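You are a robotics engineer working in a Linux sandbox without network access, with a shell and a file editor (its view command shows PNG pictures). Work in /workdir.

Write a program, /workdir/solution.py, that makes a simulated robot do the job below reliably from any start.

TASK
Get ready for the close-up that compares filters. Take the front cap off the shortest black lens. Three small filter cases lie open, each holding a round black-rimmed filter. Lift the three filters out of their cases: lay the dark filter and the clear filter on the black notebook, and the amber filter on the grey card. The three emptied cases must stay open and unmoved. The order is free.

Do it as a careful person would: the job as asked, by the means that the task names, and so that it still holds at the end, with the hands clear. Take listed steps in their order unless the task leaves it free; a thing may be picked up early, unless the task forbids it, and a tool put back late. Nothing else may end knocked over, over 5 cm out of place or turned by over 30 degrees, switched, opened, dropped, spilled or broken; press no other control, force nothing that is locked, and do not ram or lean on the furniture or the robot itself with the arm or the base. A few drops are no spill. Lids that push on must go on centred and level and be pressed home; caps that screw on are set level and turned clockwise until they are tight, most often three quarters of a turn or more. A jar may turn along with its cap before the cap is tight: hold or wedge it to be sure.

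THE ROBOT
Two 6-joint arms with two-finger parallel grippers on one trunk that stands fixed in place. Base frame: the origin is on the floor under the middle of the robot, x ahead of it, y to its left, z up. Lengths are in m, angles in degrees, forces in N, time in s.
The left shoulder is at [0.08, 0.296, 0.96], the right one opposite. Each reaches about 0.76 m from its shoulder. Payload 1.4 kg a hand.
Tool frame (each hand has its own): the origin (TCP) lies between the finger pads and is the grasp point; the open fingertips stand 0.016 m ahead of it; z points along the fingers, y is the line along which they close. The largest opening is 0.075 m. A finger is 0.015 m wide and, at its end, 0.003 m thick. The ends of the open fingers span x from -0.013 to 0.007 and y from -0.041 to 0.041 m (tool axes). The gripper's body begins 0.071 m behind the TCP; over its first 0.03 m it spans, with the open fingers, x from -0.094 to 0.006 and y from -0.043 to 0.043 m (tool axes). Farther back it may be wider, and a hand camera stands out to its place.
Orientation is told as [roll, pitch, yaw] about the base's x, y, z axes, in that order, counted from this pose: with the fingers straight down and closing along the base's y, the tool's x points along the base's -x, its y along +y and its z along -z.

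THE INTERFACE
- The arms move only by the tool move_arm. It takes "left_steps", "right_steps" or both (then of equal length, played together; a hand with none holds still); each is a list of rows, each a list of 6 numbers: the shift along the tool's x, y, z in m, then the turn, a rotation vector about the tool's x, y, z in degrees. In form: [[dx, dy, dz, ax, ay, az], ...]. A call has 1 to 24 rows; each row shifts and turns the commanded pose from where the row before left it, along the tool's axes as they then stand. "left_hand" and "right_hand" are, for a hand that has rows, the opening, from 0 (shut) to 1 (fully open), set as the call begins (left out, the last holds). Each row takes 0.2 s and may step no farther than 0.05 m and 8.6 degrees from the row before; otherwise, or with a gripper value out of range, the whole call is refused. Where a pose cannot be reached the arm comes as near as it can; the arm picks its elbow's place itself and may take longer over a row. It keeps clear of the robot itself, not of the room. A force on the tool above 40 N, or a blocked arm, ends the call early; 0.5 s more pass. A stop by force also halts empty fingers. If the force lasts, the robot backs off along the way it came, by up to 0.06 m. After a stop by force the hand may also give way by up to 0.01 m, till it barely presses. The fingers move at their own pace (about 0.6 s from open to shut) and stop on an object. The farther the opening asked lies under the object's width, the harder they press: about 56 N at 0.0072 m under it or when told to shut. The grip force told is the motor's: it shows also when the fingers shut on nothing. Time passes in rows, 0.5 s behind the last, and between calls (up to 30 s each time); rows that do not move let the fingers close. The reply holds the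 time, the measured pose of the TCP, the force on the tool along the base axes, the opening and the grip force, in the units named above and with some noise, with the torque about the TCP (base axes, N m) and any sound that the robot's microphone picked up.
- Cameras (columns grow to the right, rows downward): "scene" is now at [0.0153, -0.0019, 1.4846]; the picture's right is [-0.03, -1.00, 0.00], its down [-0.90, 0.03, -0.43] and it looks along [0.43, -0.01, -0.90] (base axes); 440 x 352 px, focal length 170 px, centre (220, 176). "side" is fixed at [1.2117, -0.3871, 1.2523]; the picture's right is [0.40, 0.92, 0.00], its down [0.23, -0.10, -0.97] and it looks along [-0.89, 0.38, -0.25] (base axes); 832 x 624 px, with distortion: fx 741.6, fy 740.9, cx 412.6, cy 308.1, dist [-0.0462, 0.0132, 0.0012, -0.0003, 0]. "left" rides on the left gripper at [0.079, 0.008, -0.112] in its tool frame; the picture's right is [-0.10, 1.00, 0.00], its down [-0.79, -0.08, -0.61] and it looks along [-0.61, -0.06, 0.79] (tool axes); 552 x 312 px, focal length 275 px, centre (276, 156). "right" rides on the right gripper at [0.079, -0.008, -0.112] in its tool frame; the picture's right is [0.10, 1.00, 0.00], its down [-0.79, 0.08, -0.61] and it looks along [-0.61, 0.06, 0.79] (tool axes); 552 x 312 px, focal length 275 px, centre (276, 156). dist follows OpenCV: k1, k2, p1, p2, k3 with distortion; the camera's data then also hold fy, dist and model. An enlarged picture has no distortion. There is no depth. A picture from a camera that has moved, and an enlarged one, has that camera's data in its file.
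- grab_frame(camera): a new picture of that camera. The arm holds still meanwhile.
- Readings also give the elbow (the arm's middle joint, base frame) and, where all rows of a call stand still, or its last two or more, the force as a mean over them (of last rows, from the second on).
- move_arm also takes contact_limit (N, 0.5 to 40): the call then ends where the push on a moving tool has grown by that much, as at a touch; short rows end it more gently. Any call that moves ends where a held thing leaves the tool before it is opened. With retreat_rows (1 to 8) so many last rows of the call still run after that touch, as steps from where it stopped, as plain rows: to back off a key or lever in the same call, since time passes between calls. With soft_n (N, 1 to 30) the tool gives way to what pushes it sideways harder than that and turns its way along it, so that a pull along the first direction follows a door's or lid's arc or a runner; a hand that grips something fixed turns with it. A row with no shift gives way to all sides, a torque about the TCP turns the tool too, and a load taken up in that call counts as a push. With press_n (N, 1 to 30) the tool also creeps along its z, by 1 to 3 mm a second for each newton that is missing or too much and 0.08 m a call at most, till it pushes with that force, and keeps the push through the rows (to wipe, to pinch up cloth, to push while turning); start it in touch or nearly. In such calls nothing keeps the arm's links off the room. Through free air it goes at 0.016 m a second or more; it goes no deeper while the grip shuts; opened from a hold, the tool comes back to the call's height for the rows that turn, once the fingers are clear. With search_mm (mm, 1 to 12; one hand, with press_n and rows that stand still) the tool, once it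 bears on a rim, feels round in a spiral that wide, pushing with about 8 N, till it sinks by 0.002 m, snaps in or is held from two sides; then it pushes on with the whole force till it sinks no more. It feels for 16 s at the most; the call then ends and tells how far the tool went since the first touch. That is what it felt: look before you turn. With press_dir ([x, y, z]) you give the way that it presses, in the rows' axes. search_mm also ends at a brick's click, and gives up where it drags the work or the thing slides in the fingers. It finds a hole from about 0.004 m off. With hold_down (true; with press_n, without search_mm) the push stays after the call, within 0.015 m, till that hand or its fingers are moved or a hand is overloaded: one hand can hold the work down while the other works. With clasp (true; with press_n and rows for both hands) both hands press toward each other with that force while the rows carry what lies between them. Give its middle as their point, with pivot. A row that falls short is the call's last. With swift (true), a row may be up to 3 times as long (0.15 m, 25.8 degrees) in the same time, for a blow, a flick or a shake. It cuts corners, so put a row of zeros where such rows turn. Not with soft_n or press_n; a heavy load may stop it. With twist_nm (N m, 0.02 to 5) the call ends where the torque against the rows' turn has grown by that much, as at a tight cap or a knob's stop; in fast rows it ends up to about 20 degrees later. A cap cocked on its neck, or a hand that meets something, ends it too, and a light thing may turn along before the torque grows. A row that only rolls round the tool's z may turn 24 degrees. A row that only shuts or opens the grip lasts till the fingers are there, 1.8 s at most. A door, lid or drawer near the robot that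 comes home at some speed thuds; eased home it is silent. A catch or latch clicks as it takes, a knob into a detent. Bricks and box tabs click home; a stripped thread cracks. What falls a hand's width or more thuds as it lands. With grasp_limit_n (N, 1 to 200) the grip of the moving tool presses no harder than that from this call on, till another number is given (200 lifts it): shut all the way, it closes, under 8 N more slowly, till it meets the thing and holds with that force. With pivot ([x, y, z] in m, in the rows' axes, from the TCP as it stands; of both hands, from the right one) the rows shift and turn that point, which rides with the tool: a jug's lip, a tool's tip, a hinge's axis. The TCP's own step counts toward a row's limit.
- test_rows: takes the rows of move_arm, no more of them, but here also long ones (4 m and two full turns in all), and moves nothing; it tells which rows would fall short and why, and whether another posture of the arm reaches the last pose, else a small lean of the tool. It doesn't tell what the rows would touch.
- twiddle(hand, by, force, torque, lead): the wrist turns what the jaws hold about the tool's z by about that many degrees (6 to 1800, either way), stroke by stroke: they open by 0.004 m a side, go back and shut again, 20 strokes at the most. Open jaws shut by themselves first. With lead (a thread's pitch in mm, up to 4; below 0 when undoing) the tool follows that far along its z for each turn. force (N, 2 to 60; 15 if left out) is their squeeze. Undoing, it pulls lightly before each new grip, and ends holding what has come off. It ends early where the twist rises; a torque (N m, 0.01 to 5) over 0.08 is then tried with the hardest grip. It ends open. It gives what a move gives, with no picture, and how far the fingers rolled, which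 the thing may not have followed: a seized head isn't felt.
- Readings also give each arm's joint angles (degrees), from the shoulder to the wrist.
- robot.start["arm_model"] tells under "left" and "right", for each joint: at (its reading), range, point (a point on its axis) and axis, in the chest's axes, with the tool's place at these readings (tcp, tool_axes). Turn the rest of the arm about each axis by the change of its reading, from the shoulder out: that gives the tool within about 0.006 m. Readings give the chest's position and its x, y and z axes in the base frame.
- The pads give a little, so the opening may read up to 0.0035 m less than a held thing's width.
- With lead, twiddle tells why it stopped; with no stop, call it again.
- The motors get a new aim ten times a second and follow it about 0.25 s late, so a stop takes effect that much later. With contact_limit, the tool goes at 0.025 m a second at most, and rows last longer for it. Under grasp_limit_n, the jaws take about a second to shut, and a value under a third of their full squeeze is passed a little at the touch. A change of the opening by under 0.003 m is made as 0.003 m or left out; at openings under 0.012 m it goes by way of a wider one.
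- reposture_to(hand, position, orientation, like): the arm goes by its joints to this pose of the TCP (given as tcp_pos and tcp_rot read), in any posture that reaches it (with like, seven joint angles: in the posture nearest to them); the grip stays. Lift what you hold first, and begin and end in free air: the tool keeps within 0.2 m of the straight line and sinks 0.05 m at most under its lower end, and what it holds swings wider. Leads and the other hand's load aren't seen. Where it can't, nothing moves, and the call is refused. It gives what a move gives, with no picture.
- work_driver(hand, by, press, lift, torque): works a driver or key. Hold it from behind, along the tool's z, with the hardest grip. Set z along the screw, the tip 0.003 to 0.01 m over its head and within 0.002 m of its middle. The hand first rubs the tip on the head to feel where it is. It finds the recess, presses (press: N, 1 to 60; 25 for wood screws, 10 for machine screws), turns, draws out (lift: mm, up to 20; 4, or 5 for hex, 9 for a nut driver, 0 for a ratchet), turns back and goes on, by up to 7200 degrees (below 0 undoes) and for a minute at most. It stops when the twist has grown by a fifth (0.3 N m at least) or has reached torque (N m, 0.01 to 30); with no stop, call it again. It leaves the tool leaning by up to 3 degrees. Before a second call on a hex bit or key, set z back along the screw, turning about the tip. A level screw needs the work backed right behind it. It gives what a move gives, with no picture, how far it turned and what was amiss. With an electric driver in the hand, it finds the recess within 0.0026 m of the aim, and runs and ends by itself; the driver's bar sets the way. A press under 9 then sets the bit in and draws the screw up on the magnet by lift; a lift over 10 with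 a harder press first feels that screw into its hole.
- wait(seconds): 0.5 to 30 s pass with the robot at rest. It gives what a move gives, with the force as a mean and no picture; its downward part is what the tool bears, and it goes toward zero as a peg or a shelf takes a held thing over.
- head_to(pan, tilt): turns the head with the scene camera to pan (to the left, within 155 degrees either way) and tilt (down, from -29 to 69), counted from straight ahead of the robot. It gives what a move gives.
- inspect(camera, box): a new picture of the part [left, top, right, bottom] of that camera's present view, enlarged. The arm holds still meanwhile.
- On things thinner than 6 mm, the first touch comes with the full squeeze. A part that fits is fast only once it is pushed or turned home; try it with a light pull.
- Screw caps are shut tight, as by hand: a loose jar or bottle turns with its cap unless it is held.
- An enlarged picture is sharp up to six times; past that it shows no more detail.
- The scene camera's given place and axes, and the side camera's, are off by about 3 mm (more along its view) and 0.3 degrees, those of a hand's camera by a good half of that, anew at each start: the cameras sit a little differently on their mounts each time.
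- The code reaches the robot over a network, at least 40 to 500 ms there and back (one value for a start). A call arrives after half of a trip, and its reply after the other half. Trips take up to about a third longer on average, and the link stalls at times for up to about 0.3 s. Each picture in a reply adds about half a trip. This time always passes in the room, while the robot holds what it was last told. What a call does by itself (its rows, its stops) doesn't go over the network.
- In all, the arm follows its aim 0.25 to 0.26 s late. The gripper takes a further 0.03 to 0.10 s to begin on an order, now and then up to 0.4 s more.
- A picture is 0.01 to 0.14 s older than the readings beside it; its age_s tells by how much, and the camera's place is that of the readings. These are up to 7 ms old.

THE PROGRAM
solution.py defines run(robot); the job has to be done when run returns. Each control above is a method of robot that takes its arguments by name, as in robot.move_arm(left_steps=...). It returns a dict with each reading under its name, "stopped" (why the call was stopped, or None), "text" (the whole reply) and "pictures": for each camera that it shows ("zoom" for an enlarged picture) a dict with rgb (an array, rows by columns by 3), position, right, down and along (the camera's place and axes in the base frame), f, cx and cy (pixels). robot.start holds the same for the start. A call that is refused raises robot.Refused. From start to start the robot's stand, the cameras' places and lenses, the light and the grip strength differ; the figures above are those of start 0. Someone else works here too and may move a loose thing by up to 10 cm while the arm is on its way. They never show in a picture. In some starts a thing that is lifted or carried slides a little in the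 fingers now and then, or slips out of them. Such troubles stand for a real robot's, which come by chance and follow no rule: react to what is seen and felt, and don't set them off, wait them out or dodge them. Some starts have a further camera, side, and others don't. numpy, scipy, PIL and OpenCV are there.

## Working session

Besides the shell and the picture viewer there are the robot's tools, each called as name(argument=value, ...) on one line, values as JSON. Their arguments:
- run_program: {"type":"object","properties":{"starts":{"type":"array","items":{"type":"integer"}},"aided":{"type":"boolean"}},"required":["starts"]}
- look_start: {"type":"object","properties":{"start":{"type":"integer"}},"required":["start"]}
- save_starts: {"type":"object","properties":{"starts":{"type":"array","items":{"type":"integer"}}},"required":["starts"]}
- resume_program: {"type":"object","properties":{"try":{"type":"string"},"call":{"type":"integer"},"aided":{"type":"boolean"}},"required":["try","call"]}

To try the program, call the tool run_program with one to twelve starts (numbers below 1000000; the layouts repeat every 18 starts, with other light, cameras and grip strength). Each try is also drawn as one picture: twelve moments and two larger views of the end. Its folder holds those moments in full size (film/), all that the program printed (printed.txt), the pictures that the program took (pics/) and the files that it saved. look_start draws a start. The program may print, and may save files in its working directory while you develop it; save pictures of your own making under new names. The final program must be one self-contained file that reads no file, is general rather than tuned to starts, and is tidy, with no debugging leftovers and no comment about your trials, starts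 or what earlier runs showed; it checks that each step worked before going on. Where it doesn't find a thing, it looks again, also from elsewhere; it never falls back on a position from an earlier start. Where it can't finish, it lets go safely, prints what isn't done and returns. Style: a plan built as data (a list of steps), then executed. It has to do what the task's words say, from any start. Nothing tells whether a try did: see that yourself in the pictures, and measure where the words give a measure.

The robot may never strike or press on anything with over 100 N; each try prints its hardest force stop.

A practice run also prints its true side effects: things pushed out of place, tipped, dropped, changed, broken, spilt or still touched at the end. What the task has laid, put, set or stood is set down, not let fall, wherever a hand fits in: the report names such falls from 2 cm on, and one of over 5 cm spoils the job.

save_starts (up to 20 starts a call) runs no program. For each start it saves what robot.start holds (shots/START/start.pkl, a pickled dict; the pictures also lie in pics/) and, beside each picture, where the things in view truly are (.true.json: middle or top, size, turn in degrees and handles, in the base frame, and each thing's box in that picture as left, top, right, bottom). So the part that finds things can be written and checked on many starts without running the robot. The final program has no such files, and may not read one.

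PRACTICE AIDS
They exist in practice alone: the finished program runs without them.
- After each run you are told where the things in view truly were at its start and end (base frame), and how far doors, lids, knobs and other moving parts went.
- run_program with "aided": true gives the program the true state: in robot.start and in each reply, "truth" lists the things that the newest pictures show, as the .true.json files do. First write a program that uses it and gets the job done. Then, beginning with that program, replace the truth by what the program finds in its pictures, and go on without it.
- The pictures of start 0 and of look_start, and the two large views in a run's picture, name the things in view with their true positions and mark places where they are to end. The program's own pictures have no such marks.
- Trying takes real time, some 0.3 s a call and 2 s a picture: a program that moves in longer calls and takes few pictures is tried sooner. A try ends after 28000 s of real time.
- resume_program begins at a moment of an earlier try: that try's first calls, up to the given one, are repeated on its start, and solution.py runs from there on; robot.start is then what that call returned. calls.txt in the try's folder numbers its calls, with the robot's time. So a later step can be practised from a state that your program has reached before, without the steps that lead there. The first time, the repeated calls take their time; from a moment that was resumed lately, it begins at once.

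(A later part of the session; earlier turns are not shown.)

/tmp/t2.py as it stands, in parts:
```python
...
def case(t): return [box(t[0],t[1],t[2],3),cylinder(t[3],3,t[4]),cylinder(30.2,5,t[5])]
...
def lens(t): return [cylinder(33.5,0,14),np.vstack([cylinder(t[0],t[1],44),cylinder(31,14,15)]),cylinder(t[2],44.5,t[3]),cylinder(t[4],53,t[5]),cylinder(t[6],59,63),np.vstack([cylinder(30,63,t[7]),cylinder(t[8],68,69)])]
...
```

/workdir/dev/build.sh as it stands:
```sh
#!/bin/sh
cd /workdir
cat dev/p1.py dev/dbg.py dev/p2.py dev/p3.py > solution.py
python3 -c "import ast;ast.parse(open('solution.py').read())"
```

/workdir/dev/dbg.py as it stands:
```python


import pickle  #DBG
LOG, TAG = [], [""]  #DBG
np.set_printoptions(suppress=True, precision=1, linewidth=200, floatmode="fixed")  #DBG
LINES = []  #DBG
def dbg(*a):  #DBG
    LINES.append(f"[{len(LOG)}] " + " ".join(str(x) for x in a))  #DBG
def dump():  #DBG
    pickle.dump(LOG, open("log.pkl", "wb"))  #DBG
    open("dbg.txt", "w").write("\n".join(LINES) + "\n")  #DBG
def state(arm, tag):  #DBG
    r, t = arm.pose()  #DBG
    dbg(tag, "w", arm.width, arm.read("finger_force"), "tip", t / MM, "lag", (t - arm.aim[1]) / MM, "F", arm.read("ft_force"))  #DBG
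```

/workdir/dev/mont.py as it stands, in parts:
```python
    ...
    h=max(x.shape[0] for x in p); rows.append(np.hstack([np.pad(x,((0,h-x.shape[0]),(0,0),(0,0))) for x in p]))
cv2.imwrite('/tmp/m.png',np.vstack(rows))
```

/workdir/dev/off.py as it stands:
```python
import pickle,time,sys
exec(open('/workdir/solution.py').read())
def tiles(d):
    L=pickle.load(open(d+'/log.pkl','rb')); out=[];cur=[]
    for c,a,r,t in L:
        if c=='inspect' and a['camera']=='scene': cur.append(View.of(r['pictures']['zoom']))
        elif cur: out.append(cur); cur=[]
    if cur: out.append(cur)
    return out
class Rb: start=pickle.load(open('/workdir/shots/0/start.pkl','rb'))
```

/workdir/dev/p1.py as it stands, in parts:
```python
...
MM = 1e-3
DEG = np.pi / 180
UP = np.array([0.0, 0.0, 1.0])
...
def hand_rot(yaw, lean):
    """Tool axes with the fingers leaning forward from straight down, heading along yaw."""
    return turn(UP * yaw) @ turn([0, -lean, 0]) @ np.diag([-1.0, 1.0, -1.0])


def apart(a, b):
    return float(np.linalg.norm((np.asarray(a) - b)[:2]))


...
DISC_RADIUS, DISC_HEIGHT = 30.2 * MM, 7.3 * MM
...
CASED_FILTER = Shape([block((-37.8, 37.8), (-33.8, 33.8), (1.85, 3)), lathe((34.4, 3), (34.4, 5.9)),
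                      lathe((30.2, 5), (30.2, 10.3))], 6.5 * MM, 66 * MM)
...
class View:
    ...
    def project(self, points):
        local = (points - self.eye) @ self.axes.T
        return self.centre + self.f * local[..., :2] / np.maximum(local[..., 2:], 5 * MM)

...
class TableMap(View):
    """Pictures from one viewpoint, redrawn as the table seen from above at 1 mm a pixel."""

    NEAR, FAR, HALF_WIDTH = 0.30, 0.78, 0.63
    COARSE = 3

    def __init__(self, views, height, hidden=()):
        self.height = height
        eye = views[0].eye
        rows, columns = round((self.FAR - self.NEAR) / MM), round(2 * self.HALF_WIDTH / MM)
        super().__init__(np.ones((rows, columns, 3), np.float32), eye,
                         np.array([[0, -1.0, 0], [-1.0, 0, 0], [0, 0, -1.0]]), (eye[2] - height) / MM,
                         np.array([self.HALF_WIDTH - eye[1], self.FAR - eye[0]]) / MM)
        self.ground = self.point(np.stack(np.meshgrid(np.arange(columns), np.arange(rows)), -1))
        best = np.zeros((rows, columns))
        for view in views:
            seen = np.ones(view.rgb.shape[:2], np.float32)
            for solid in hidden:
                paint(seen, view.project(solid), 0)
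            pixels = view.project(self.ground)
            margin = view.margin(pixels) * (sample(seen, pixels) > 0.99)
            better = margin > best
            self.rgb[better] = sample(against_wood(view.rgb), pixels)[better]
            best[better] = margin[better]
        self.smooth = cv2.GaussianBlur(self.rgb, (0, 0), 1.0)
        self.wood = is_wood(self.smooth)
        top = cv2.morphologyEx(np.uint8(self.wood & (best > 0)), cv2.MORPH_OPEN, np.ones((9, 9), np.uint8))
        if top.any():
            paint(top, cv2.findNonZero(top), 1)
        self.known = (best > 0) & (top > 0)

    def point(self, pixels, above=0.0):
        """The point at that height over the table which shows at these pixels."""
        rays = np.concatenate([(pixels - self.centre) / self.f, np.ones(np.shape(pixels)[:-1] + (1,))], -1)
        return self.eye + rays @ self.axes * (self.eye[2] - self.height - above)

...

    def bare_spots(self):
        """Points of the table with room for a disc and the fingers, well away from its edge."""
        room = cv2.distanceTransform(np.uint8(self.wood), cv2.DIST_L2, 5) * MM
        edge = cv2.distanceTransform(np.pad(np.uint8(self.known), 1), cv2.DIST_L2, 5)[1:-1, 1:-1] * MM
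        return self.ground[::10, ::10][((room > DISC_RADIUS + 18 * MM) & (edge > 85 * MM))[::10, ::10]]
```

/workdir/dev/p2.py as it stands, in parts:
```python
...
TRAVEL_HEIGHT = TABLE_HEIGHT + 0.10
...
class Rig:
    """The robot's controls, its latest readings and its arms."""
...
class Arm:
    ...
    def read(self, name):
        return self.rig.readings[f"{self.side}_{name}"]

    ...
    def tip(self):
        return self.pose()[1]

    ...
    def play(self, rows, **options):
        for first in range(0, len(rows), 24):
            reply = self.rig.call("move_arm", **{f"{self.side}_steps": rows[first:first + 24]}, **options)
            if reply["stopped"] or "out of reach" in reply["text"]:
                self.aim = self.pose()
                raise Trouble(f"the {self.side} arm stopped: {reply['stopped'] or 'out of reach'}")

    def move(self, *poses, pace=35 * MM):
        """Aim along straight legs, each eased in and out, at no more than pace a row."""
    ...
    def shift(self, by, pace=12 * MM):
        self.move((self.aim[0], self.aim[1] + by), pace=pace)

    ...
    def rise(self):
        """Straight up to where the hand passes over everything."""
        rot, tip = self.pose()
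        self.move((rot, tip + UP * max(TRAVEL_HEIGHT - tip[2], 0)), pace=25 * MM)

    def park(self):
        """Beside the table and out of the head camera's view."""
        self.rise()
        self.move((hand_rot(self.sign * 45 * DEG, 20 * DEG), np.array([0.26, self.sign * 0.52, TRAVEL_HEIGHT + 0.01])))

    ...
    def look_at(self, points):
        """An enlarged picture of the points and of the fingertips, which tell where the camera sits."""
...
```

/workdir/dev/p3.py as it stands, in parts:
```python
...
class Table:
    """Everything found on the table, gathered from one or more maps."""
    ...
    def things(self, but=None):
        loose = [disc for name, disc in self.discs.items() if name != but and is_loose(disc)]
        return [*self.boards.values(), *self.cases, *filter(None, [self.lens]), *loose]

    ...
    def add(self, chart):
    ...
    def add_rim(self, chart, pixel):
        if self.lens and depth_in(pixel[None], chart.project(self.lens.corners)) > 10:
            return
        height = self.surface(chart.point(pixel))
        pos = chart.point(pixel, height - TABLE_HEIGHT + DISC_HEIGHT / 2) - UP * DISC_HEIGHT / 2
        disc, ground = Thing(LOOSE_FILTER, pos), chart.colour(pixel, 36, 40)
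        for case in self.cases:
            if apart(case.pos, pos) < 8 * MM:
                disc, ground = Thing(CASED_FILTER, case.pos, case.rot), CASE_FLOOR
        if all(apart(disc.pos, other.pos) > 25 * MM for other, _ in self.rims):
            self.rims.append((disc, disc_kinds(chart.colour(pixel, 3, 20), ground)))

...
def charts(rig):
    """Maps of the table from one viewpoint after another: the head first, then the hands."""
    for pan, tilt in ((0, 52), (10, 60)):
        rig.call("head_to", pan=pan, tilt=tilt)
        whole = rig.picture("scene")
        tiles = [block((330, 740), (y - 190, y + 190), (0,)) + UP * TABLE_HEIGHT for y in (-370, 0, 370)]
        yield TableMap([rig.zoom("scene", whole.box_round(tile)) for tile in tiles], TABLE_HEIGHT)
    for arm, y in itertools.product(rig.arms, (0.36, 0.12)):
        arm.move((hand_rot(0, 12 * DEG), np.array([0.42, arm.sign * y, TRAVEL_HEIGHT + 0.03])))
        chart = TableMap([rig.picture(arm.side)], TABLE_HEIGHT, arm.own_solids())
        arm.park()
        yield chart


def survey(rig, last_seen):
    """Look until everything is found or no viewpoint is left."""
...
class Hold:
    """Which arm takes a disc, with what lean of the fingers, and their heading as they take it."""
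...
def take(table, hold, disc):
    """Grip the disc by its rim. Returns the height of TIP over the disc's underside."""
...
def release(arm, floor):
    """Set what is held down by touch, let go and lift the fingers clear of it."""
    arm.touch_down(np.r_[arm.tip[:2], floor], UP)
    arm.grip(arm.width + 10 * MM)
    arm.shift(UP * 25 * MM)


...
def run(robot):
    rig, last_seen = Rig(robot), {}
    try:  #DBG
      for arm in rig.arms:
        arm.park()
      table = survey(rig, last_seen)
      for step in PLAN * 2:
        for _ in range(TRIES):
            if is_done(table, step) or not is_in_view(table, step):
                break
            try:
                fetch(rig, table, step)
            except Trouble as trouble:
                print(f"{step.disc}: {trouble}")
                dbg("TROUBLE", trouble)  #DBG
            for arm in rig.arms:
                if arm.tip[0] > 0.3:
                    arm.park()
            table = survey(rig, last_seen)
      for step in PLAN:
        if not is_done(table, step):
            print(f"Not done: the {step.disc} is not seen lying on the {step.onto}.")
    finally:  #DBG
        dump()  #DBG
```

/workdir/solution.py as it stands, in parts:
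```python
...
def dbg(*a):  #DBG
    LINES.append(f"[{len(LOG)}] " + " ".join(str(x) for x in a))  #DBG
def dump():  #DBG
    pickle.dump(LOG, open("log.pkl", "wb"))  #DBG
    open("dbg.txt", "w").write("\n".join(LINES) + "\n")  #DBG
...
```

run_program(starts=[0,1,2])

```text
start 0: the program crashed; ended at 129 s after 103 calls; force stops 0; side effects: none; picture: runs/008_start0/film.png
truly, at the start (base frame, m): standard prime lens middle [0.48, -0.12, 0.936], turned -90.0 degrees; 58mm neutral density filter middle [0.511, 0.36, 0.907], turned 115.0 degrees; notebook middle [0.49, 0.1, 0.906], turned -90.0 degrees; 58mm UV filter middle [0.51, 0.26, 0.907], turned 55.0 degrees; 58mm warming filter middle [0.51, -0.22, 0.907], turned 115.0 degrees; plastic grey card middle [0.49, -0.34, 0.901], turned -90.0 degrees; 58mm UV filter case middle [0.51, 0.26, 0.904], turned 90.0 degrees; 58mm warming filter case middle [0.51, -0.22, 0.904], turned 90.0 degrees; standard prime rear cap middle [0.48, -0.12, 0.907], turned -90.0 degrees; standard lens focus ring middle [0.48, -0.12, 0.949], turned to 0.0 degrees (shut 0.0, open 110.0); standard prime front cap middle [0.48, -0.12, 0.965], turned -90.0 degrees; 58mm neutral density filter case middle [0.51, 0.36, 0.904], turned 90.0 degrees; 58mm UV filter case lid middle [0.589, 0.26, 0.905], turned to 175.0 degrees (shut 0.0, open 175.0); 58mm warming filter case lid middle [0.589, -0.22, 0.905], turned to 175.0 degrees (shut 0.0, open 175.0); 58mm neutral density filter case lid middle [0.589, 0.36, 0.905], turned to 175.0 degrees (shut 0.0, open 175.0)
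truly, at the end (base frame, m): standard prime lens middle [0.425, -0.184, 0.936], turned -96.0 degrees; 58mm neutral density filter middle [0.511, 0.36, 0.907], turned 115.0 degrees; notebook middle [0.49, 0.1, 0.906], turned -90.0 degrees; 58mm UV filter middle [0.51, 0.26, 0.907], turned 55.0 degrees; 58mm warming filter middle [0.489, -0.335, 0.905], turned 94.0 degrees; plastic grey card middle [0.49, -0.34, 0.901], turned -90.0 degrees; 58mm UV filter case middle [0.51, 0.26, 0.904], turned 90.0 degrees; 58mm UV filter case lid middle [0.589, 0.26, 0.905], turned to 175.0 degrees (shut 0.0, open 175.0); 58mm neutral density filter case middle [0.51, 0.36, 0.904], turned 90.0 degrees; 58mm neutral density filter case lid middle [0.589, 0.36, 0.905], turned to 175.0 degrees (shut 0.0, open 175.0); standard prime front cap middle [0.425, -0.184, 0.965], turned -96.0 degrees; standard lens focus ring middle [0.425, -0.184, 0.949], turned to 0.0 degrees (shut 0.0, open 110.0); standard prime rear cap middle [0.425, -0.184, 0.907], turned -96.0 degrees; 58mm warming filter case middle [0.511, -0.218, 0.904], turned 89.0 degrees; 58mm warming filter case lid middle [0.59, -0.219, 0.905], turned to 175.0 degrees (shut 0.0, open 175.0)
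truly, parts that move: standard lens focus ring turns from 0 (shut) to 110 (open) degrees: 0 at the start, 0 to 0 on the way, 0 at the end; 58mm UV filter case lid turns from 0 (shut) to 175 (open) degrees: 175 at the start, 175 to 175 on the way, 175 at the end; 58mm warming filter case lid turns from 0 (shut) to 175 (open) degrees: 175 at the start, 175 to 175 on the way, 175 at the end; 58mm neutral density filter case lid turns from 0 (shut) to 175 (open) degrees: 175 at the start, 175 to 175 on the way, 175 at the end; 77mm polarizing filter case lid turns from 0 (shut) to 175 (open) degrees: -0 at the start, -0 to -0 on the way, -0 at the end; 77mm polarizer ring turns from 0 (shut) to 360 (open) degrees: -0 at the start, -0 to -0 on the way, -0 at the end; standard prime focus switch slides from 0 (shut) to 4 (open) mm: 0 at the start, 0 to 0 on the way, 0 at the end
Traceback (most recent call last):
  File "solution.py", line 1082, in run
    table = survey(rig, last_seen)
  File "solution.py", line 782, in survey
    for chart in charts(rig):
                 ~~~~~~^^^^^
  File "solution.py", line 773, in charts
    arm.move((hand_rot(0, 12 * DEG), np.array([0.42, arm.sign * y, TRAVEL_HEIGHT + 0.03])))
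    ~~~~~~~~^^^^^^^^^^^^^^^^^^^^^^^^^^^^^^^^^^^^^^^^^^^^^^^^^^^^^^^^^^^^^^^^^^^^^^^^^^^^^^^
  File "solution.py", line 621, in move
    self.play(rows)
    ~~~~~~~~~^^^^^^
  File "solution.py", line 605, in play
    raise Trouble(f"the {self.side} arm stopped: {reply['stopped'] or 'out of reach'}")
<run_path>.Trouble: the left arm stopped: out of reach

start 1: the program crashed; ended at 129 s after 109 calls; force stops 0; side effects: none; picture: runs/008_start1/film.png
truly, at the start (base frame, m): standard prime lens middle [0.48, -0.17, 0.936], turned -90.0 degrees; 58mm neutral density filter middle [0.511, 0.31, 0.907], turned 115.0 degrees; notebook middle [0.49, 0.05, 0.906], turned -90.0 degrees; 58mm UV filter middle [0.51, 0.21, 0.907], turned 55.0 degrees; 58mm warming filter middle [0.51, -0.27, 0.907], turned 115.0 degrees; plastic grey card middle [0.49, -0.39, 0.901], turned -90.0 degrees; standard prime rear cap middle [0.48, -0.17, 0.907], turned -90.0 degrees; standard lens focus ring middle [0.48, -0.17, 0.949], turned to 0.0 degrees (shut 0.0, open 110.0); standard prime front cap middle [0.48, -0.17, 0.965], turned -90.0 degrees; 58mm warming filter case middle [0.51, -0.27, 0.904], turned 90.0 degrees; 58mm UV filter case middle [0.51, 0.21, 0.904], turned 90.0 degrees; 58mm neutral density filter case middle [0.51, 0.31, 0.904], turned 90.0 degrees; 58mm warming filter case lid middle [0.589, -0.27, 0.905], turned to 175.0 degrees (shut 0.0, open 175.0); 58mm UV filter case lid middle [0.589, 0.21, 0.905], turned to 175.0 degrees (shut 0.0, open 175.0); 58mm neutral density filter case lid middle [0.589, 0.31, 0.905], turned to 175.0 degrees (shut 0.0, open 175.0)
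truly, at the end (base frame, m): standard prime lens middle [0.484, -0.078, 0.936], turned -50.0 degrees; 58mm neutral density filter middle [0.511, 0.31, 0.907], turned 115.0 degrees; notebook middle [0.49, 0.05, 0.906], turned -90.0 degrees; 58mm UV filter middle [0.51, 0.21, 0.907], turned 55.0 degrees; 58mm warming filter middle [0.496, -0.383, 0.905], turned 81.0 degrees; plastic grey card middle [0.492, -0.391, 0.901], turned -90.0 degrees; 58mm UV filter case middle [0.51, 0.21, 0.904], turned 90.0 degrees; 58mm UV filter case lid middle [0.589, 0.21, 0.905], turned to 175.0 degrees (shut 0.0, open 175.0); 58mm neutral density filter case middle [0.51, 0.31, 0.904], turned 90.0 degrees; standard prime front cap middle [0.484, -0.078, 0.965], turned -50.0 degrees; standard lens focus ring middle [0.484, -0.078, 0.949], turned to 0.0 degrees (shut 0.0, open 110.0); standard prime rear cap middle [0.484, -0.078, 0.907], turned -50.0 degrees; 58mm neutral density filter case lid middle [0.589, 0.31, 0.905], turned to 175.0 degrees (shut 0.0, open 175.0); 58mm warming filter case middle [0.512, -0.271, 0.904], turned 91.0 degrees; 58mm warming filter case lid middle [0.591, -0.27, 0.905], turned to 175.0 degrees (shut 0.0, open 175.0)
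truly, parts that move: standard lens focus ring turns from 0 (shut) to 110 (open) degrees: 0 at the start, 0 to 0 on the way, 0 at the end; 58mm warming filter case lid turns from 0 (shut) to 175 (open) degrees: 175 at the start, 175 to 175 on the way, 175 at the end; 58mm UV filter case lid turns from 0 (shut) to 175 (open) degrees: 175 at the start, 175 to 175 on the way, 175 at the end; 58mm neutral density filter case lid turns from 0 (shut) to 175 (open) degrees: 175 at the start, 175 to 175 on the way, 175 at the end; 77mm polarizing filter case lid turns from 0 (shut) to 175 (open) degrees: -0 at the start, -0 to -0 on the way, -0 at the end; 77mm polarizer ring turns from 0 (shut) to 360 (open) degrees: -0 at the start, -0 to -0 on the way, -0 at the end; standard prime focus switch slides from 0 (shut) to 4 (open) mm: 0 at the start, 0 to 0 on the way, 0 at the end
Traceback (most recent call last):
  File "solution.py", line 1082, in run
    table = survey(rig, last_seen)
  File "solution.py", line 782, in survey
    for chart in charts(rig):
                 ~~~~~~^^^^^
  File "solution.py", line 773, in charts
    arm.move((hand_rot(0, 12 * DEG), np.array([0.42, arm.sign * y, TRAVEL_HEIGHT + 0.03])))
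    ~~~~~~~~^^^^^^^^^^^^^^^^^^^^^^^^^^^^^^^^^^^^^^^^^^^^^^^^^^^^^^^^^^^^^^^^^^^^^^^^^^^^^^^
  File "solution.py", line 621, in move
    self.play(rows)
    ~~~~~~~~~^^^^^^
  File "solution.py", line 605, in play
    raise Trouble(f"the {self.side} arm stopped: {reply['stopped'] or 'out of reach'}")
<run_path>.Trouble: the left arm stopped: out of reach

start 2: the program crashed; ended at 84 s after 61 calls; force stops 0; side effects: none; picture: runs/008_start2/film.png
truly, at the start (base frame, m): standard prime lens middle [0.53, -0.12, 0.936], turned -90.0 degrees; 58mm neutral density filter middle [0.561, 0.36, 0.907], turned 115.0 degrees; notebook middle [0.54, 0.1, 0.906], turned -90.0 degrees; 58mm UV filter middle [0.56, 0.26, 0.907], turned 55.0 degrees; 58mm warming filter middle [0.56, -0.22, 0.907], turned 115.0 degrees; plastic grey card middle [0.54, -0.34, 0.901], turned -90.0 degrees; 58mm UV filter case middle [0.56, 0.26, 0.904], turned 90.0 degrees; 58mm neutral density filter case middle [0.56, 0.36, 0.904], turned 90.0 degrees; 58mm warming filter case middle [0.56, -0.22, 0.904], turned 90.0 degrees; standard prime rear cap middle [0.53, -0.12, 0.907], turned -90.0 degrees; standard lens focus ring middle [0.53, -0.12, 0.949], turned to 0.0 degrees (shut 0.0, open 110.0); standard prime front cap middle [0.53, -0.12, 0.965], turned -90.0 degrees; 58mm UV filter case lid middle [0.639, 0.26, 0.905], turned to 175.0 degrees (shut 0.0, open 175.0); 58mm neutral density filter case lid middle [0.639, 0.36, 0.905], turned to 175.0 degrees (shut 0.0, open 175.0); 58mm warming filter case lid middle [0.639, -0.22, 0.905], turned to 175.0 degrees (shut 0.0, open 175.0)
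truly, at the end (base frame, m): standard prime lens middle [0.53, -0.12, 0.936], turned -90.0 degrees; 58mm neutral density filter middle [0.561, 0.36, 0.907], turned 115.0 degrees; notebook middle [0.54, 0.1, 0.906], turned -90.0 degrees; 58mm UV filter middle [0.56, 0.26, 0.907], turned 55.0 degrees; 58mm warming filter middle [0.543, -0.344, 0.905], turned 92.0 degrees; plastic grey card middle [0.54, -0.342, 0.901], turned -90.0 degrees; 58mm UV filter case middle [0.56, 0.26, 0.904], turned 90.0 degrees; standard prime front cap middle [0.53, -0.12, 0.965], turned -90.0 degrees; 58mm UV filter case lid middle [0.639, 0.26, 0.905], turned to 175.0 degrees (shut 0.0, open 175.0); standard lens focus ring middle [0.53, -0.12, 0.949], turned to 0.0 degrees (shut 0.0, open 110.0); 58mm neutral density filter case middle [0.56, 0.36, 0.904], turned 90.0 degrees; standard prime rear cap middle [0.53, -0.12, 0.907], turned -90.0 degrees; 58mm neutral density filter case lid middle [0.639, 0.36, 0.905], turned to 175.0 degrees (shut 0.0, open 175.0); 58mm warming filter case middle [0.562, -0.217, 0.904], turned 90.0 degrees; 58mm warming filter case lid middle [0.641, -0.218, 0.905], turned to 175.0 degrees (shut 0.0, open 175.0)
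truly, parts that move: standard lens focus ring turns from 0 (shut) to 110 (open) degrees: 0 at the start, 0 to 0 on the way, 0 at the end; 58mm UV filter case lid turns from 0 (shut) to 175 (open) degrees: 175 at the start, 175 to 175 on the way, 175 at the end; 58mm neutral density filter case lid turns from 0 (shut) to 175 (open) degrees: 175 at the start, 175 to 175 on the way, 175 at the end; 58mm warming filter case lid turns from 0 (shut) to 175 (open) degrees: 175 at the start, 175 to 175 on the way, 175 at the end; 77mm polarizing filter case lid turns from 0 (shut) to 175 (open) degrees: -0 at the start, -0 to -0 on the way, -0 at the end; 77mm polarizer ring turns from 0 (shut) to 360 (open) degrees: -0 at the start, -0 to -0 on the way, -0 at the end; standard prime focus switch slides from 0 (shut) to 4 (open) mm: 0 at the start, 0 to 0 on the way, 0 at the end; wide lens focus ring turns from 0 (shut) to 110 (open) degrees: 0 at the start, 0 to 0 on the way, 0 at the end
amber filter: the right arm stopped: stopped in row 1 (right hand): the held thing left the tool; the commanded pose is now the measured one
front cap: the hand camera does not find it where it was
Traceback (most recent call last):
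  File "solution.py", line 1082, in run
    table = survey(rig, last_seen)
  File "solution.py", line 782, in survey
    for chart in charts(rig):
                 ~~~~~~^^^^^
  File "solution.py", line 773, in charts
    arm.move((hand_rot(0, 12 * DEG), np.array([0.42, arm.sign * y, TRAVEL_HEIGHT + 0.03])))
    ~~~~~~~~^^^^^^^^^^^^^^^^^^^^^^^^^^^^^^^^^^^^^^^^^^^^^^^^^^^^^^^^^^^^^^^^^^^^^^^^^^^^^^^
  File "solution.py", line 621, in move
    self.play(rows)
    ~~~~~~~~~^^^^^^
  File "solution.py", line 605, in play
    raise Trouble(f"the {self.side} arm stopped: {reply['stopped'] or 'out of reach'}")
<run_path>.Trouble: the left arm stopped: out of reach
```

```bash
cd /workdir && grep -v -e fingers -e ' lens ' -e ' case ' -e board runs/008_start0/dbg.txt | cut -c1-200 | sed -n '5,75p'; echo; grep -v -e fingers -e ' lens ' -e ' case ' -e board runs/008_start2/dbg.txt | cut -c1-200 | sed -n '5,45p'
```

```text
[9] SURVEY {'dark filter': (array([515.1, 366.8, 900.0]), False), 'clear filter': (array([515.0, 266.1, 900.0]), False), 'amber filter': (array([ 516.2, -217.5,  900.0]), False), 'front cap': (array([
[9] FETCH amber filter right 24 20 [ 496.2 -339.4  902.0]
[13]   sight [ 514.9 -215.5  899.4] [ 1.7 -0.1  0.2] 0.93
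[15]   sight [ 514.5 -216.0  899.4] [ 1.8 -0.1  0.3] 0.96
[15]  hover [ 1.6 -1.7 16.9 -0.6]
[17]   sight [ 514.4 -216.4  899.6] [ 1.8 -0.2  0.2] 0.95
[17]  hover [1.6 0.6 0.2 0.2]
[18]    down 7.4 w 0.0658 0.0 tip [ 512.4 -216.8  914.9] lag [ 1.1 -2.0  6.3] F [0.5, -0.5, 1.6]
[19]    down 4.3 w 0.0658 0.0 tip [ 512.3 -216.8  911.8] lag [ 1.0 -2.1  6.2] F [-0.8, -0.2, 2.0]
[20]    down 2.2 w 0.0658 0.0 tip [ 512.3 -216.9  909.7] lag [ 1.0 -2.2  7.1] F [0.8, -0.7, 1.7]
[21]    down 0.9 w 0.0658 0.0 tip [ 512.7 -216.3  908.4] lag [ 1.4 -1.8  8.8] F [-0.1, -0.3, 2.8]
[22]    down 0.6 w 0.0658 0.1 tip [ 513.7 -215.8  908.2] lag [ 2.3 -1.3 11.5] F [2.6, -0.4, 5.2]
[23]    down 0.3 w 0.0658 0.0 tip [ 514.5 -215.3  908.0] lag [ 3.2 -1.0 14.3] F [5.2, 0.6, 6.7]
[24]  rest [2.4 1.0 1.3 0.2]
[25]   sight [ 514.8 -215.9  900.6] [ 1.4 -1.0 -0.3] 0.88
[26]  shut w 0.0589 17.0 tip [ 514.9 -215.2  908.9] lag [0.3 0.1 0.9] F [-2.4, -1.1, 0.5]
[27]  up w 0.0589 16.3 tip [ 512.8 -215.9  923.8] lag [-1.8 -0.6 -6.1] F [-1.5, 0.0, -1.5]
[28]  up w 0.0589 16.4 tip [ 513.7 -215.4  931.9] lag [-0.8 -0.1 -5.0] F [3.7, 0.6, -1.1]
[30]  over w 0.0574 16.6 tip [ 496.2 -336.4  933.2] lag [ 1.7  1.9 -3.7] F [5.0, -0.5, 0.5]
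[31]  ground 0 of 262
[32]    down 16.3 w 0.0574 16.0 tip [ 493.5 -336.9  924.2] lag [-0.9  1.5 -3.7] F [4.5, -0.1, 0.7]
[33]    down 9.0 w 0.0574 16.2 tip [ 493.5 -336.6  916.9] lag [-1.0  1.7 -2.7] F [5.0, -0.2, 1.4]
[34]    down 7.7 w 0.0574 16.7 tip [ 494.1 -336.7  915.5] lag [-0.3  1.6 -1.1] F [3.5, 0.1, 0.5]
[35]    down 4.7 w 0.0574 17.1 tip [ 493.4 -336.7  912.5] lag [-1.0  1.6 -1.1] F [3.1, -0.8, 1.4]
[36]    down 2.6 w 0.0574 16.6 tip [ 493.8 -336.7  910.4] lag [-0.7  1.6 -0.2] F [1.7, 0.2, 1.9]
[37]    down 0.5 w 0.0574 16.8 tip [ 493.9 -337.1  908.3] lag [-0.5  1.2  0.7] F [4.1, -0.2, 1.8]
[38]    down 0.3 w 0.0574 17.0 tip [ 495.1 -336.9  908.1] lag [0.6 1.4 3.5] F [6.3, -0.2, 4.0]
[39]    down -0.2 w 0.0574 16.4 tip [ 495.3 -336.5  907.6] lag [0.9 1.8 6.0] F [1.2, 0.3, 2.8]
[49]   rim 1.2 [ 500.0 -336.0]
[49]   rim 0.8 [524.0 366.0]
[49]   rim 0.48 [520.0 268.0]
[49]   rim 0.4 [ 484.0 -116.0]
[49] SURVEY {'dark filter': (array([515.2, 366.8, 900.0]), False), 'clear filter': (array([515.0, 266.1, 900.0]), False), 'amber filter': (array([ 495.6, -332.8,  902.0]), True), 'front cap': (array([
[49] FETCH front cap right 24 23 [ 410.0 -160.0  900.0]
[53]   sight [ 481.2 -114.2  903.1] [ 2.3 -0.1 -0.0] 0.59
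[55]   sight [ 481.2 -115.5  903.6] [ 1.9  0.2 -0.0] 0.7
[55]  hover [0.7 0.6 2.4 0.4]
[56]    down 7.5 w 0.0629 0.0 tip [ 478.6 -118.3  975.5] lag [ 0.5 -2.2 -4.5] F [5.7, 2.3, 2.3]
[57]    down 5.3 w 0.0629 0.2 tip [ 478.7 -118.2  973.3] lag [ 0.6 -2.2 -3.7] F [8.7, 2.6, 2.5]
[58]    down 2.1 w 0.0629 0.1 tip [ 478.4 -118.1  970.1] lag [ 0.4 -2.2 -3.9] F [6.1, 2.4, 3.1]
[59]    down -0.4 w 0.0629 0.0 tip [ 478.8 -118.1  967.6] lag [ 0.8 -2.4 -3.4] F [4.9, 1.8, 1.6]
[60]    down -1.6 w 0.0629 0.3 tip [ 479.3 -117.9  966.4] lag [ 1.3 -2.3 -1.6] F [6.2, 1.8, 3.0]
[61]    down -2.0 w 0.0629 0.7 tip [ 479.7 -118.0  966.0] lag [ 1.6 -2.5  1.0] F [6.0, 3.0, 6.0]
[62]    down -2.1 w 0.0629 0.0 tip [ 479.9 -118.0  966.0] lag [ 1.8 -2.5  3.9] F [5.9, 2.0, 4.2]
[63]  rest [ 0.1 -0.3 -1.9  0.3]
[64]   sight [ 481.5 -116.7  902.8] [ 1.9  0.4 -0.0] 0.56
[65]  shut w 0.0589 16.6 tip [ 480.1 -118.3  966.3] lag [ 0.2 -0.4  0.3] F [1.4, 1.1, 0.9]
[66]  up w 0.0589 16.0 tip [ 474.6 -120.6  979.8] lag [-5.3 -2.7 -7.5] F [0.9, 0.1, -3.1]
[67]  up w 0.0589 16.5 tip [ 474.5 -120.6  987.2] lag [-5.4 -2.7 -8.0] F [-7.9, -2.8, -6.5]
[69]  over w 0.0589 16.4 tip [ 398.2 -158.6  984.8] lag [ -5.7  -0.6 -10.3] F [5.2, 2.7, -0.1]
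[70]  ground 65 of 119
[72]  over w 0.0589 16.2 tip [410.1 -59.5 988.2] lag [-3.8 -1.4 -6.9] F [-6.0, -5.2, -7.9]
[73]  ground 85 of 117
[75]  over w 0.0589 15.8 tip [ 409.9 -188.8  984.9] lag [ -4.0  -0.7 -10.2] F [3.1, 1.3, -2.6]
[76]  ground 54 of 119
[77]    down 70.9 w 0.0589 16.5 tip [ 408.2 -189.2  975.5] lag [ -5.8  -1.2 -10.6] F [4.4, 2.1, -0.5]
[78]    down 63.1 w 0.0589 16.5 tip [ 408.1 -189.0  967.7] lag [-5.8 -0.9 -9.4] F [4.8, 2.3, -2.3]
[79]    down 61.8 w 0.0589 16.3 tip [ 411.0 -188.4  966.4] lag [-3.0 -0.3 -1.8] F [4.5, 2.1, 4.4]
[80]    down 60.5 w 0.0589 17.1 tip [ 413.4 -187.9  965.1] lag [-0.6  0.2  6.0] F [4.5, 2.0, 6.4]
[81]    down 59.7 w 0.0589 16.0 tip [ 413.5 -187.3  964.4] lag [-0.4  0.8 14.2] F [3.7, 1.1, 8.9]
[82]    down 59.5 w 0.0589 16.4 tip [ 415.0 -187.3  964.1] lag [ 1.1  0.8 23.0] F [0.9, 1.2, 10.9]
[83]    down 59.2 w 0.0589 16.4 tip [ 425.6 -183.7  963.8] lag [11.6  4.4 31.6] F [0.0, 0.2, 13.5]
[93]   rim 1.2 [ 500.0 -336.0]
[93]   rim 0.8 [524.0 366.0]
[93]   rim 0.47 [520.0 268.0]
[93]   rim 0.31 [ 430.0 -178.0]
[93] SURVEY {'dark filter': (array([515.1, 366.8, 900.0]), False), 'clear filter': (array([515.0, 266.1, 900.0]), False), 'amber filter': (array([ 495.6, -332.8,  902.0]), True), 'front cap': (array([
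[98]   rim 1.26 [ 500.0 -334.0]
[98]   rim 0.77 [526.0 368.0]
[98]   rim 0.42 [520.0 268.0]
[98]   rim 0.37 [ 428.0 -180.0]

[9] SURVEY {'dark filter': (array([566.7, 359.8, 900.0]), True), 'clear filter': (array([558.7, 261.3, 900.0]), False), 'amber filter': (array([ 558.2, -215.6,  900.0]), False), 'front cap': (array([3
[9] FETCH amber filter right 28 20 [ 538.1 -336.4  902.0]
[13]   sight [ 559.6 -221.9  887.9] [-1.8  2.8  2.1] 0.9
[15]   sight [ 561.8 -222.3  891.8] [-1.8  2.9  2.2] 0.8
[15]  hover [-0.9 -0.0  9.8 -0.5]
[17]   sight [ 562.1 -221.9  892.2] [-1.8  2.9  2.2] 0.87
[17]  hover [-0.2  1.2  1.8  0.2]
[18]    down 10.8 w 0.066 0.0 tip [ 560.9 -222.0  911.1] lag [ 1.3 -1.9  8.3] F [3.6, 1.1, 2.5]
[19]    down 8.2 w 0.066 0.0 tip [ 560.4 -221.7  908.5] lag [ 0.9 -1.5  8.7] F [-0.8, 0.3, 1.5]
[20]    down 2.8 w 0.066 0.1 tip [ 559.7 -221.8  903.1] lag [ 0.4 -1.4  6.3] F [-6.3, -1.3, 0.0]
[21]    down 1.7 w 0.066 0.1 tip [ 561.1 -221.3  901.9] lag [ 1.9 -0.9  8.1] F [0.4, -0.1, 2.4]
[22]    down 0.9 w 0.066 0.0 tip [ 562.2 -221.6  901.2] lag [ 3.1 -1.1 10.3] F [0.8, 0.3, 3.6]
[23]    down 0.7 w 0.066 0.2 tip [ 564.1 -220.1  900.8] lag [ 5.1  0.5 12.9] F [3.6, -0.3, 5.9]
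[24]  rest [3.5 0.0 1.0 0.2]
[25]   sight [ 565.6 -221.7  892.5] [-2.0  3.0  1.4] 0.9
[26]  shut w 0.0586 16.5 tip [ 564.9 -221.1  900.9] lag [ 0.8 -1.0  0.1] F [-5.7, 1.0, 0.0]
[27]  up w 0.0586 16.5 tip [ 562.5 -220.5  917.2] lag [-1.5 -0.4 -5.8] F [-3.5, -0.5, -2.8]
[29]  over w 0.0586 17.0 tip [ 542.8 -340.5  915.6] lag [ 0.7  2.3 -7.3] F [5.9, 0.9, 0.7]
[30]  ground 0 of 206
[31]    down 9.9 w 0.0586 16.9 tip [ 542.5 -341.5  909.9] lag [ 0.5  1.3 -5.4] F [4.9, -0.8, 0.9]
[32]    down 8.6 w 0.0586 16.6 tip [ 542.6 -341.5  908.6] lag [ 0.6  1.3 -3.7] F [1.9, 0.0, 1.0]
[33]    down 4.9 w 0.0586 16.1 tip [ 541.8 -341.4  904.9] lag [-0.2  1.4 -4.4] F [5.0, 0.1, 1.7]
[34]    down 3.0 w 0.0586 16.4 tip [ 541.8 -340.7  903.0] lag [-0.2  2.1 -3.3] F [7.4, -0.8, 1.8]
[35] TROUBLE the right arm stopped: stopped in row 1 (right hand): the held thing left the tool; the commanded pose is now the measured one
[42]   rim 1.16 [ 548.0 -340.0]
[42]   rim 0.83 [570.0 362.0]
[42]   rim 0.52 [ 528.0 -116.0]
[42]   rim 0.48 [566.0 264.0]
[42] SURVEY {'dark filter': (array([566.7, 359.8, 900.0]), True), 'clear filter': (array([558.7, 261.4, 900.0]), False), 'amber filter': (array([ 543.1, -336.8,  902.0]), True), 'front cap': (array([3
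[42] FETCH front cap left 24 -34 [420.0 230.0 900.0]
[46]   sight [310.4 151.8 881.5] [-0.5 -0.1  0.0] 0.37
[46] TROUBLE the hand camera does not find it where it was
[51]   rim 1.15 [ 548.0 -340.0]
[51]   rim 0.54 [ 528.0 -116.0]
[51] SURVEY {'dark filter': (array([ 525.0, -115.3,  900.0]), True), 'amber filter': (array([ 543.1, -336.8,  902.0]), True), 'front cap': (array([635.4, 322.9, 900.0]), False)} {'notebook': (array([5
[56]   rim 1.22 [ 546.0 -342.0]
[56]   rim 0.49 [ 528.0 -118.0]
[56] SURVEY {'dark filter': (array([ 525.0, -115.3,  900.0]), True), 'amber filter': (array([ 543.1, -336.8,  902.0]), True), 'front cap': (array([635.4, 322.9, 900.0]), False)} {'notebook': (array([5
[60]   rim 0.83 [576.0 368.0]
[60] SURVEY {'dark filter': (array([572.1, 368.0, 900.0]), True), 'amber filter': (array([ 543.1, -336.8,  902.0]), True), 'front cap': (array([635.4, 322.9, 900.0]), False)} {'notebook': (array([542.
```

```bash
cd /workdir && grep -e ' lens ' -e ' case ' -e board runs/008_start2/dbg.txt | tr '\n' ' ' | cut -c1-700; cat > dev/maps.py <<'E'
exec(open('/workdir/dev/off.py').read())
ms=tiles(sys.argv[1]); ims=[]
for k in sys.argv[2:]:
    M=TableMap(ms[int(k)],0.9); T=Table({}); T.add(M)
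    im=np.ascontiguousarray((255*np.clip(M.rgb*[200,165,95]/255,0,1)**0.6).astype(np.uint8)); im[~M.known]//=2
    for t in T.things(): cv2.polylines(im,[cv2.convexHull(M.project(t.corners).astype(np.int32))],True,(255,0,0),1)
    for n,d in T.discs.items(): cv2.putText(im,n[:5],tuple(int(v) for v in M.project(d.pos)+[-20,-35]),0,.5,(0,120,255),1)
    ims.append(im[60:])
cv2.imwrite('/tmp/m.png',np.vstack(ims)[...,::-1])
print(' '.join(l[4:] for l in LINES))
E
python3 dev/maps.py runs/008_start2 0 2
```

```text
[9]   case 0.74 [9]   case 0.7 [9]   case 0.69 [9]   board notebook 0.85 [9]   board grey card 0.87 [9]   lens 0.63 [9]   lens 0.69 [9]   lens 0.16 [42]   case 0.7 [42]   case 0.68 [42]   case 0.63 [42]   board notebook 0.85 [42]   board grey card 0.73 [42]   lens 0.63 [42]   lens 0.66 [42]   lens 0.16 [51]   case 0.63 [51]   case 0.55 [51]   case 0.35 [51]   board notebook 0.77 [51]   board grey card 0.73 [51]   lens 0.57 [51]   lens 0.36 [51]   lens 0.42 [56]   case 0.64 [56]   case 0.54 [56]   case 0.44 [60]   case 0.68 [60]   case 0.44 [60]   case 0.35 
  case 0.74   case 0.7   case 0.69   board notebook 0.85   board grey card 0.87   lens 0.63   lens 0.69   lens 0.16   rim 0.82 [570.0 362.0]   rim 0.59 [ 564.0 -218.0]   rim 0.54 [ 528.0 -116.0]   rim 0.48 [566.0 264.0]   case 0.63   case 0.55   case 0.35   board notebook 0.77   board grey card 0.73   lens 0.57   lens 0.36   lens 0.42   rim 1.15 [ 548.0 -340.0]   rim 0.54 [ 528.0 -116.0]
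```

View /tmp/m.png

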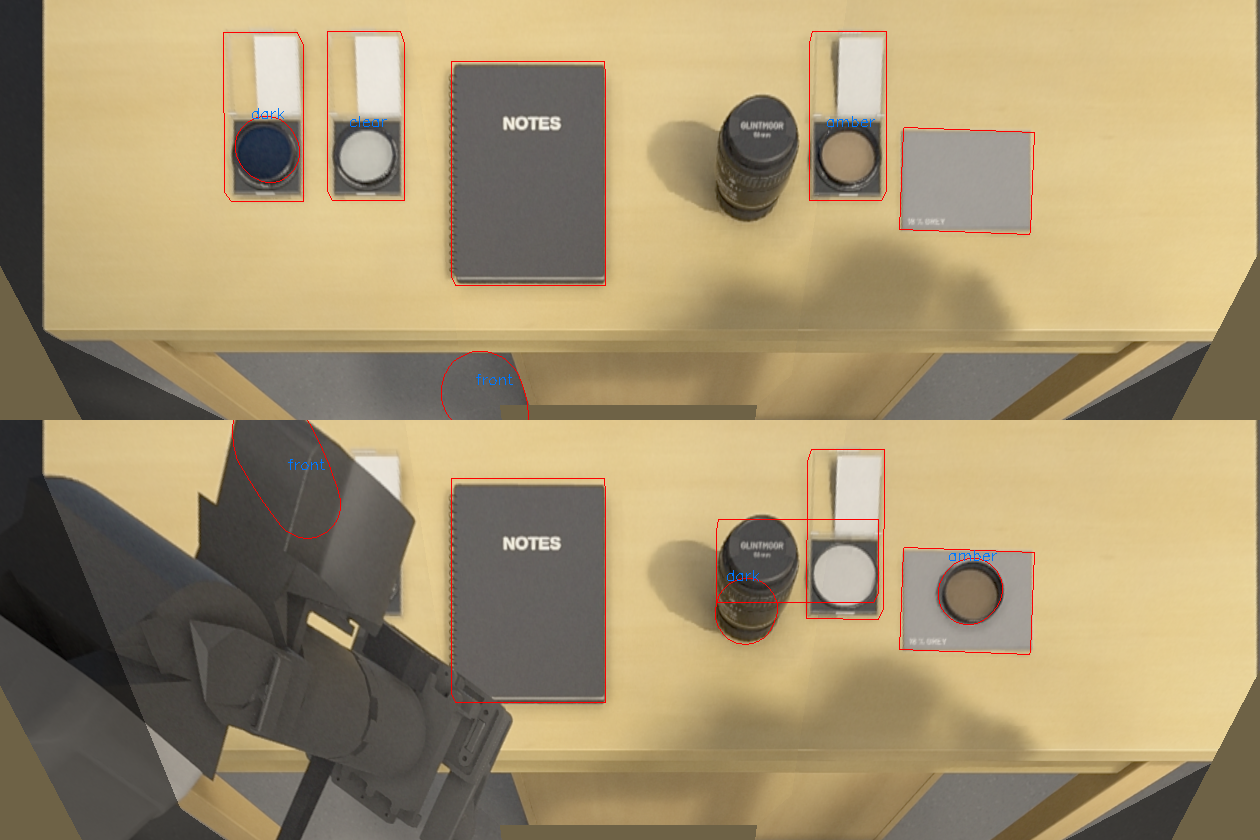

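```bash
cd /workdir && python3 - <<'E'
s=open('dev/p1.py').read()
a=s.index("        top = cv2.morphologyEx(np.uint8(self.wood"); b=s.index("    def point(self, pixels")
s=s[:a]+'''        _, regions = cv2.connectedComponents(np.pad(np.uint8(~self.wood | (best <= 0)), 1, constant_values=1))
        self.known = (best > 0) & (regions != regions[0, 0])[1:-1, 1:-1]

'''+s[b:]
a=s.index("    def bare_spots")
s=s[:a]+'''    def bare_spots(self):
        """Points of the table with room for a disc and the fingers, well away from its front edge."""
        room = cv2.distanceTransform(np.pad(np.uint8(self.wood & self.known), 1), cv2.DIST_L2, 5)[1:-1, 1:-1] * MM
        x = self.ground[..., 0]
        beyond = np.where(~self.known & (x < self.NEAR + 0.13), x, self.NEAR).max(0)
        front = np.percentile(beyond[abs(self.ground[0, :, 1]) < 0.4], 80)
        return self.ground[::10, ::10][((room > DISC_RADIUS + 18 * MM) & (x > front + 85 * MM))[::10, ::10]]
'''
s=s.replace('''    """Pictures from one viewpoint, redrawn as the table seen from above at 1 mm a pixel."""''','''    """Pictures from one viewpoint, redrawn as the table seen from above at 1 mm a pixel.

    Only the wood and what it encloses counts as known; the rest is floor or out of view.
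    """''')
open('dev/p1.py','w').write(s)
s=open('dev/p3.py').read()
s=s.replace("if apart(case.pos, pos) < 8 * MM:","if apart(case.pos, chart.point(pixel, CASED_FILTER.top)) < 10 * MM:")
s=s.replace("""                if arm.tip[0] > 0.3:
                    arm.park()""","""                arm.park()""")
open('dev/p3.py','w').write(s)
s=open('dev/p2.py').read()
s=s.replace('''        self.rise()
        self.move((hand_rot(self.sign * 45 * DEG, 20 * DEG), np.array([0.26, self.sign * 0.52, TRAVEL_HEIGHT + 0.01])))''','''        place = np.array([0.26, self.sign * 0.52, TRAVEL_HEIGHT + 0.01])
        if apart(self.tip, place) > 20 * MM:
            self.rise()
            self.move((hand_rot(self.sign * 45 * DEG, 20 * DEG), place))''')
open('dev/p2.py','w').write(s)
E
dev/build.sh; python3 dev/maps.py runs/008_start2 0 1
cat >> solution.py <<'E'

def run(robot):
    global GRIP_FORCE
    rig, last_seen = Rig(robot), {}
    try:
        for arm in rig.arms: arm.park()
        table = survey(rig, last_seen)
        arm = rig.arms[1]
        for GRIP_FORCE, head in ((20, 0), (200, 0), (200, 60)):
            hold = Hold(arm, 28*DEG, head*DEG)
            g = take(table, hold, table.lens)
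            arm.look_at(table.lens.corners + arm.offset)
            z = arm.tip[2]
            for i in range(7):
                arm.shift(UP*3*MM); arm.play([[0.]*6]*3); dbg("UP", arm.width, arm.read("finger_force"), arm.tip/MM, arm.read("mean force"), rig.readings["text"][:0], [l for l in rig.readings["text"].split("\n") if "sound" in l or "heard" in l])
            arm.look_at(table.lens.corners + arm.offset)
            release(arm, z); arm.rise()
    finally:
        dump()
E
```

```text
  case 0.74   case 0.7   case 0.69   board notebook 0.85   board grey card 0.87   lens 0.63   lens 0.08   lens 0.06   rim 0.82 [570.0 362.0]   rim 0.59 [ 564.0 -218.0]   rim 0.54 [ 528.0 -116.0]   rim 0.48 [566.0 264.0]   case 0.7   case 0.68   case 0.63   board notebook 0.85   board grey card 0.73   lens 0.63   lens 0.1   lens 0.13   rim 1.16 [ 548.0 -340.0]   rim 0.83 [570.0 362.0]   rim 0.52 [ 528.0 -116.0]   rim 0.48 [566.0 264.0]
```

run_program(starts=[0])

```text
start 0: the program ran to its end; ended at 168 s after 155 calls; force stops 0; side effects: none; picture: runs/009_start0/film.png
truly, at the start (base frame, m): standard prime lens middle [0.48, -0.12, 0.936], turned -90.0 degrees; 58mm neutral density filter middle [0.511, 0.36, 0.907], turned 115.0 degrees; notebook middle [0.49, 0.1, 0.906], turned -90.0 degrees; 58mm UV filter middle [0.51, 0.26, 0.907], turned 55.0 degrees; 58mm warming filter middle [0.51, -0.22, 0.907], turned 115.0 degrees; plastic grey card middle [0.49, -0.34, 0.901], turned -90.0 degrees; 58mm UV filter case middle [0.51, 0.26, 0.904], turned 90.0 degrees; 58mm warming filter case middle [0.51, -0.22, 0.904], turned 90.0 degrees; standard prime rear cap middle [0.48, -0.12, 0.907], turned -90.0 degrees; standard lens focus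 ring middle [0.48, -0.12, 0.949], turned to 0.0 degrees (shut 0.0, open 110.0); standard prime front cap middle [0.48, -0.12, 0.965], turned -90.0 degrees; 58mm neutral density filter case middle [0.51, 0.36, 0.904], turned 90.0 degrees; 58mm UV filter case lid middle [0.589, 0.26, 0.905], turned to 175.0 degrees (shut 0.0, open 175.0); 58mm warming filter case lid middle [0.589, -0.22, 0.905], turned to 175.0 degrees (shut 0.0, open 175.0); 58mm neutral density filter case lid middle [0.589, 0.36, 0.905], turned to 175.0 degrees (shut 0.0, open 175.0)
truly, at the end (base frame, m): standard prime lens middle [0.473, -0.124, 0.936], turned -90.0 degrees; 58mm neutral density filter middle [0.511, 0.36, 0.907], turned 115.0 degrees; notebook middle [0.49, 0.1, 0.906], turned -90.0 degrees; 58mm UV filter middle [0.51, 0.26, 0.907], turned 55.0 degrees; 58mm warming filter middle [0.51, -0.22, 0.907], turned 115.0 degrees; plastic grey card middle [0.49, -0.34, 0.901], turned -90.0 degrees; standard prime front cap middle [0.473, -0.124, 0.965], turned -90.0 degrees; standard lens focus ring middle [0.473, -0.124, 0.949], turned to 0.0 degrees (shut 0.0, open 110.0); standard prime focus switch middle [0.478, -0.162, 0.931], slid to 0.0 (shut 0.0, open 0.004); standard prime rear cap middle [0.473, -0.124, 0.907], turned -90.0 degrees; 58mm warming filter case middle [0.51, -0.22, 0.904], turned 90.0 degrees; 58mm warming filter case lid middle [0.589, -0.22, 0.905], turned to 175.0 degrees (shut 0.0, open 175.0); 58mm neutral density filter case middle [0.51, 0.36, 0.904], turned 90.0 degrees; 77mm polarizing filter case lid middle [0.811, -0.155, 0.923], turned to -0.0 degrees (shut 0.0, open 175.0); 77mm polarizer ring middle [0.811, -0.155, 0.92], turned to -0.0 degrees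 (shut 0.0, open 360.0); 77mm polarizing filter middle [0.812, -0.155, 0.916], turned -56.0 degrees
truly, parts that move: standard lens focus ring turns from 0 (shut) to 110 (open) degrees: 0 at the start, 0 to 0 on the way, 0 at the end; 58mm UV filter case lid turns from 0 (shut) to 175 (open) degrees: 175 at the start, 175 to 175 on the way, 175 at the end; 58mm warming filter case lid turns from 0 (shut) to 175 (open) degrees: 175 at the start, 175 to 175 on the way, 175 at the end; 58mm neutral density filter case lid turns from 0 (shut) to 175 (open) degrees: 175 at the start, 175 to 175 on the way, 175 at the end; 77mm polarizing filter case lid turns from 0 (shut) to 175 (open) degrees: -0 at the start, -0 to -0 on the way, -0 at the end; 77mm polarizer ring turns from 0 (shut) to 360 (open) degrees: -0 at the start, -0 to -0 on the way, -0 at the end; standard prime focus switch slides from 0 (shut) to 4 (open) mm: 0 at the start, 0 to 0 on the way, 0 at the end
```

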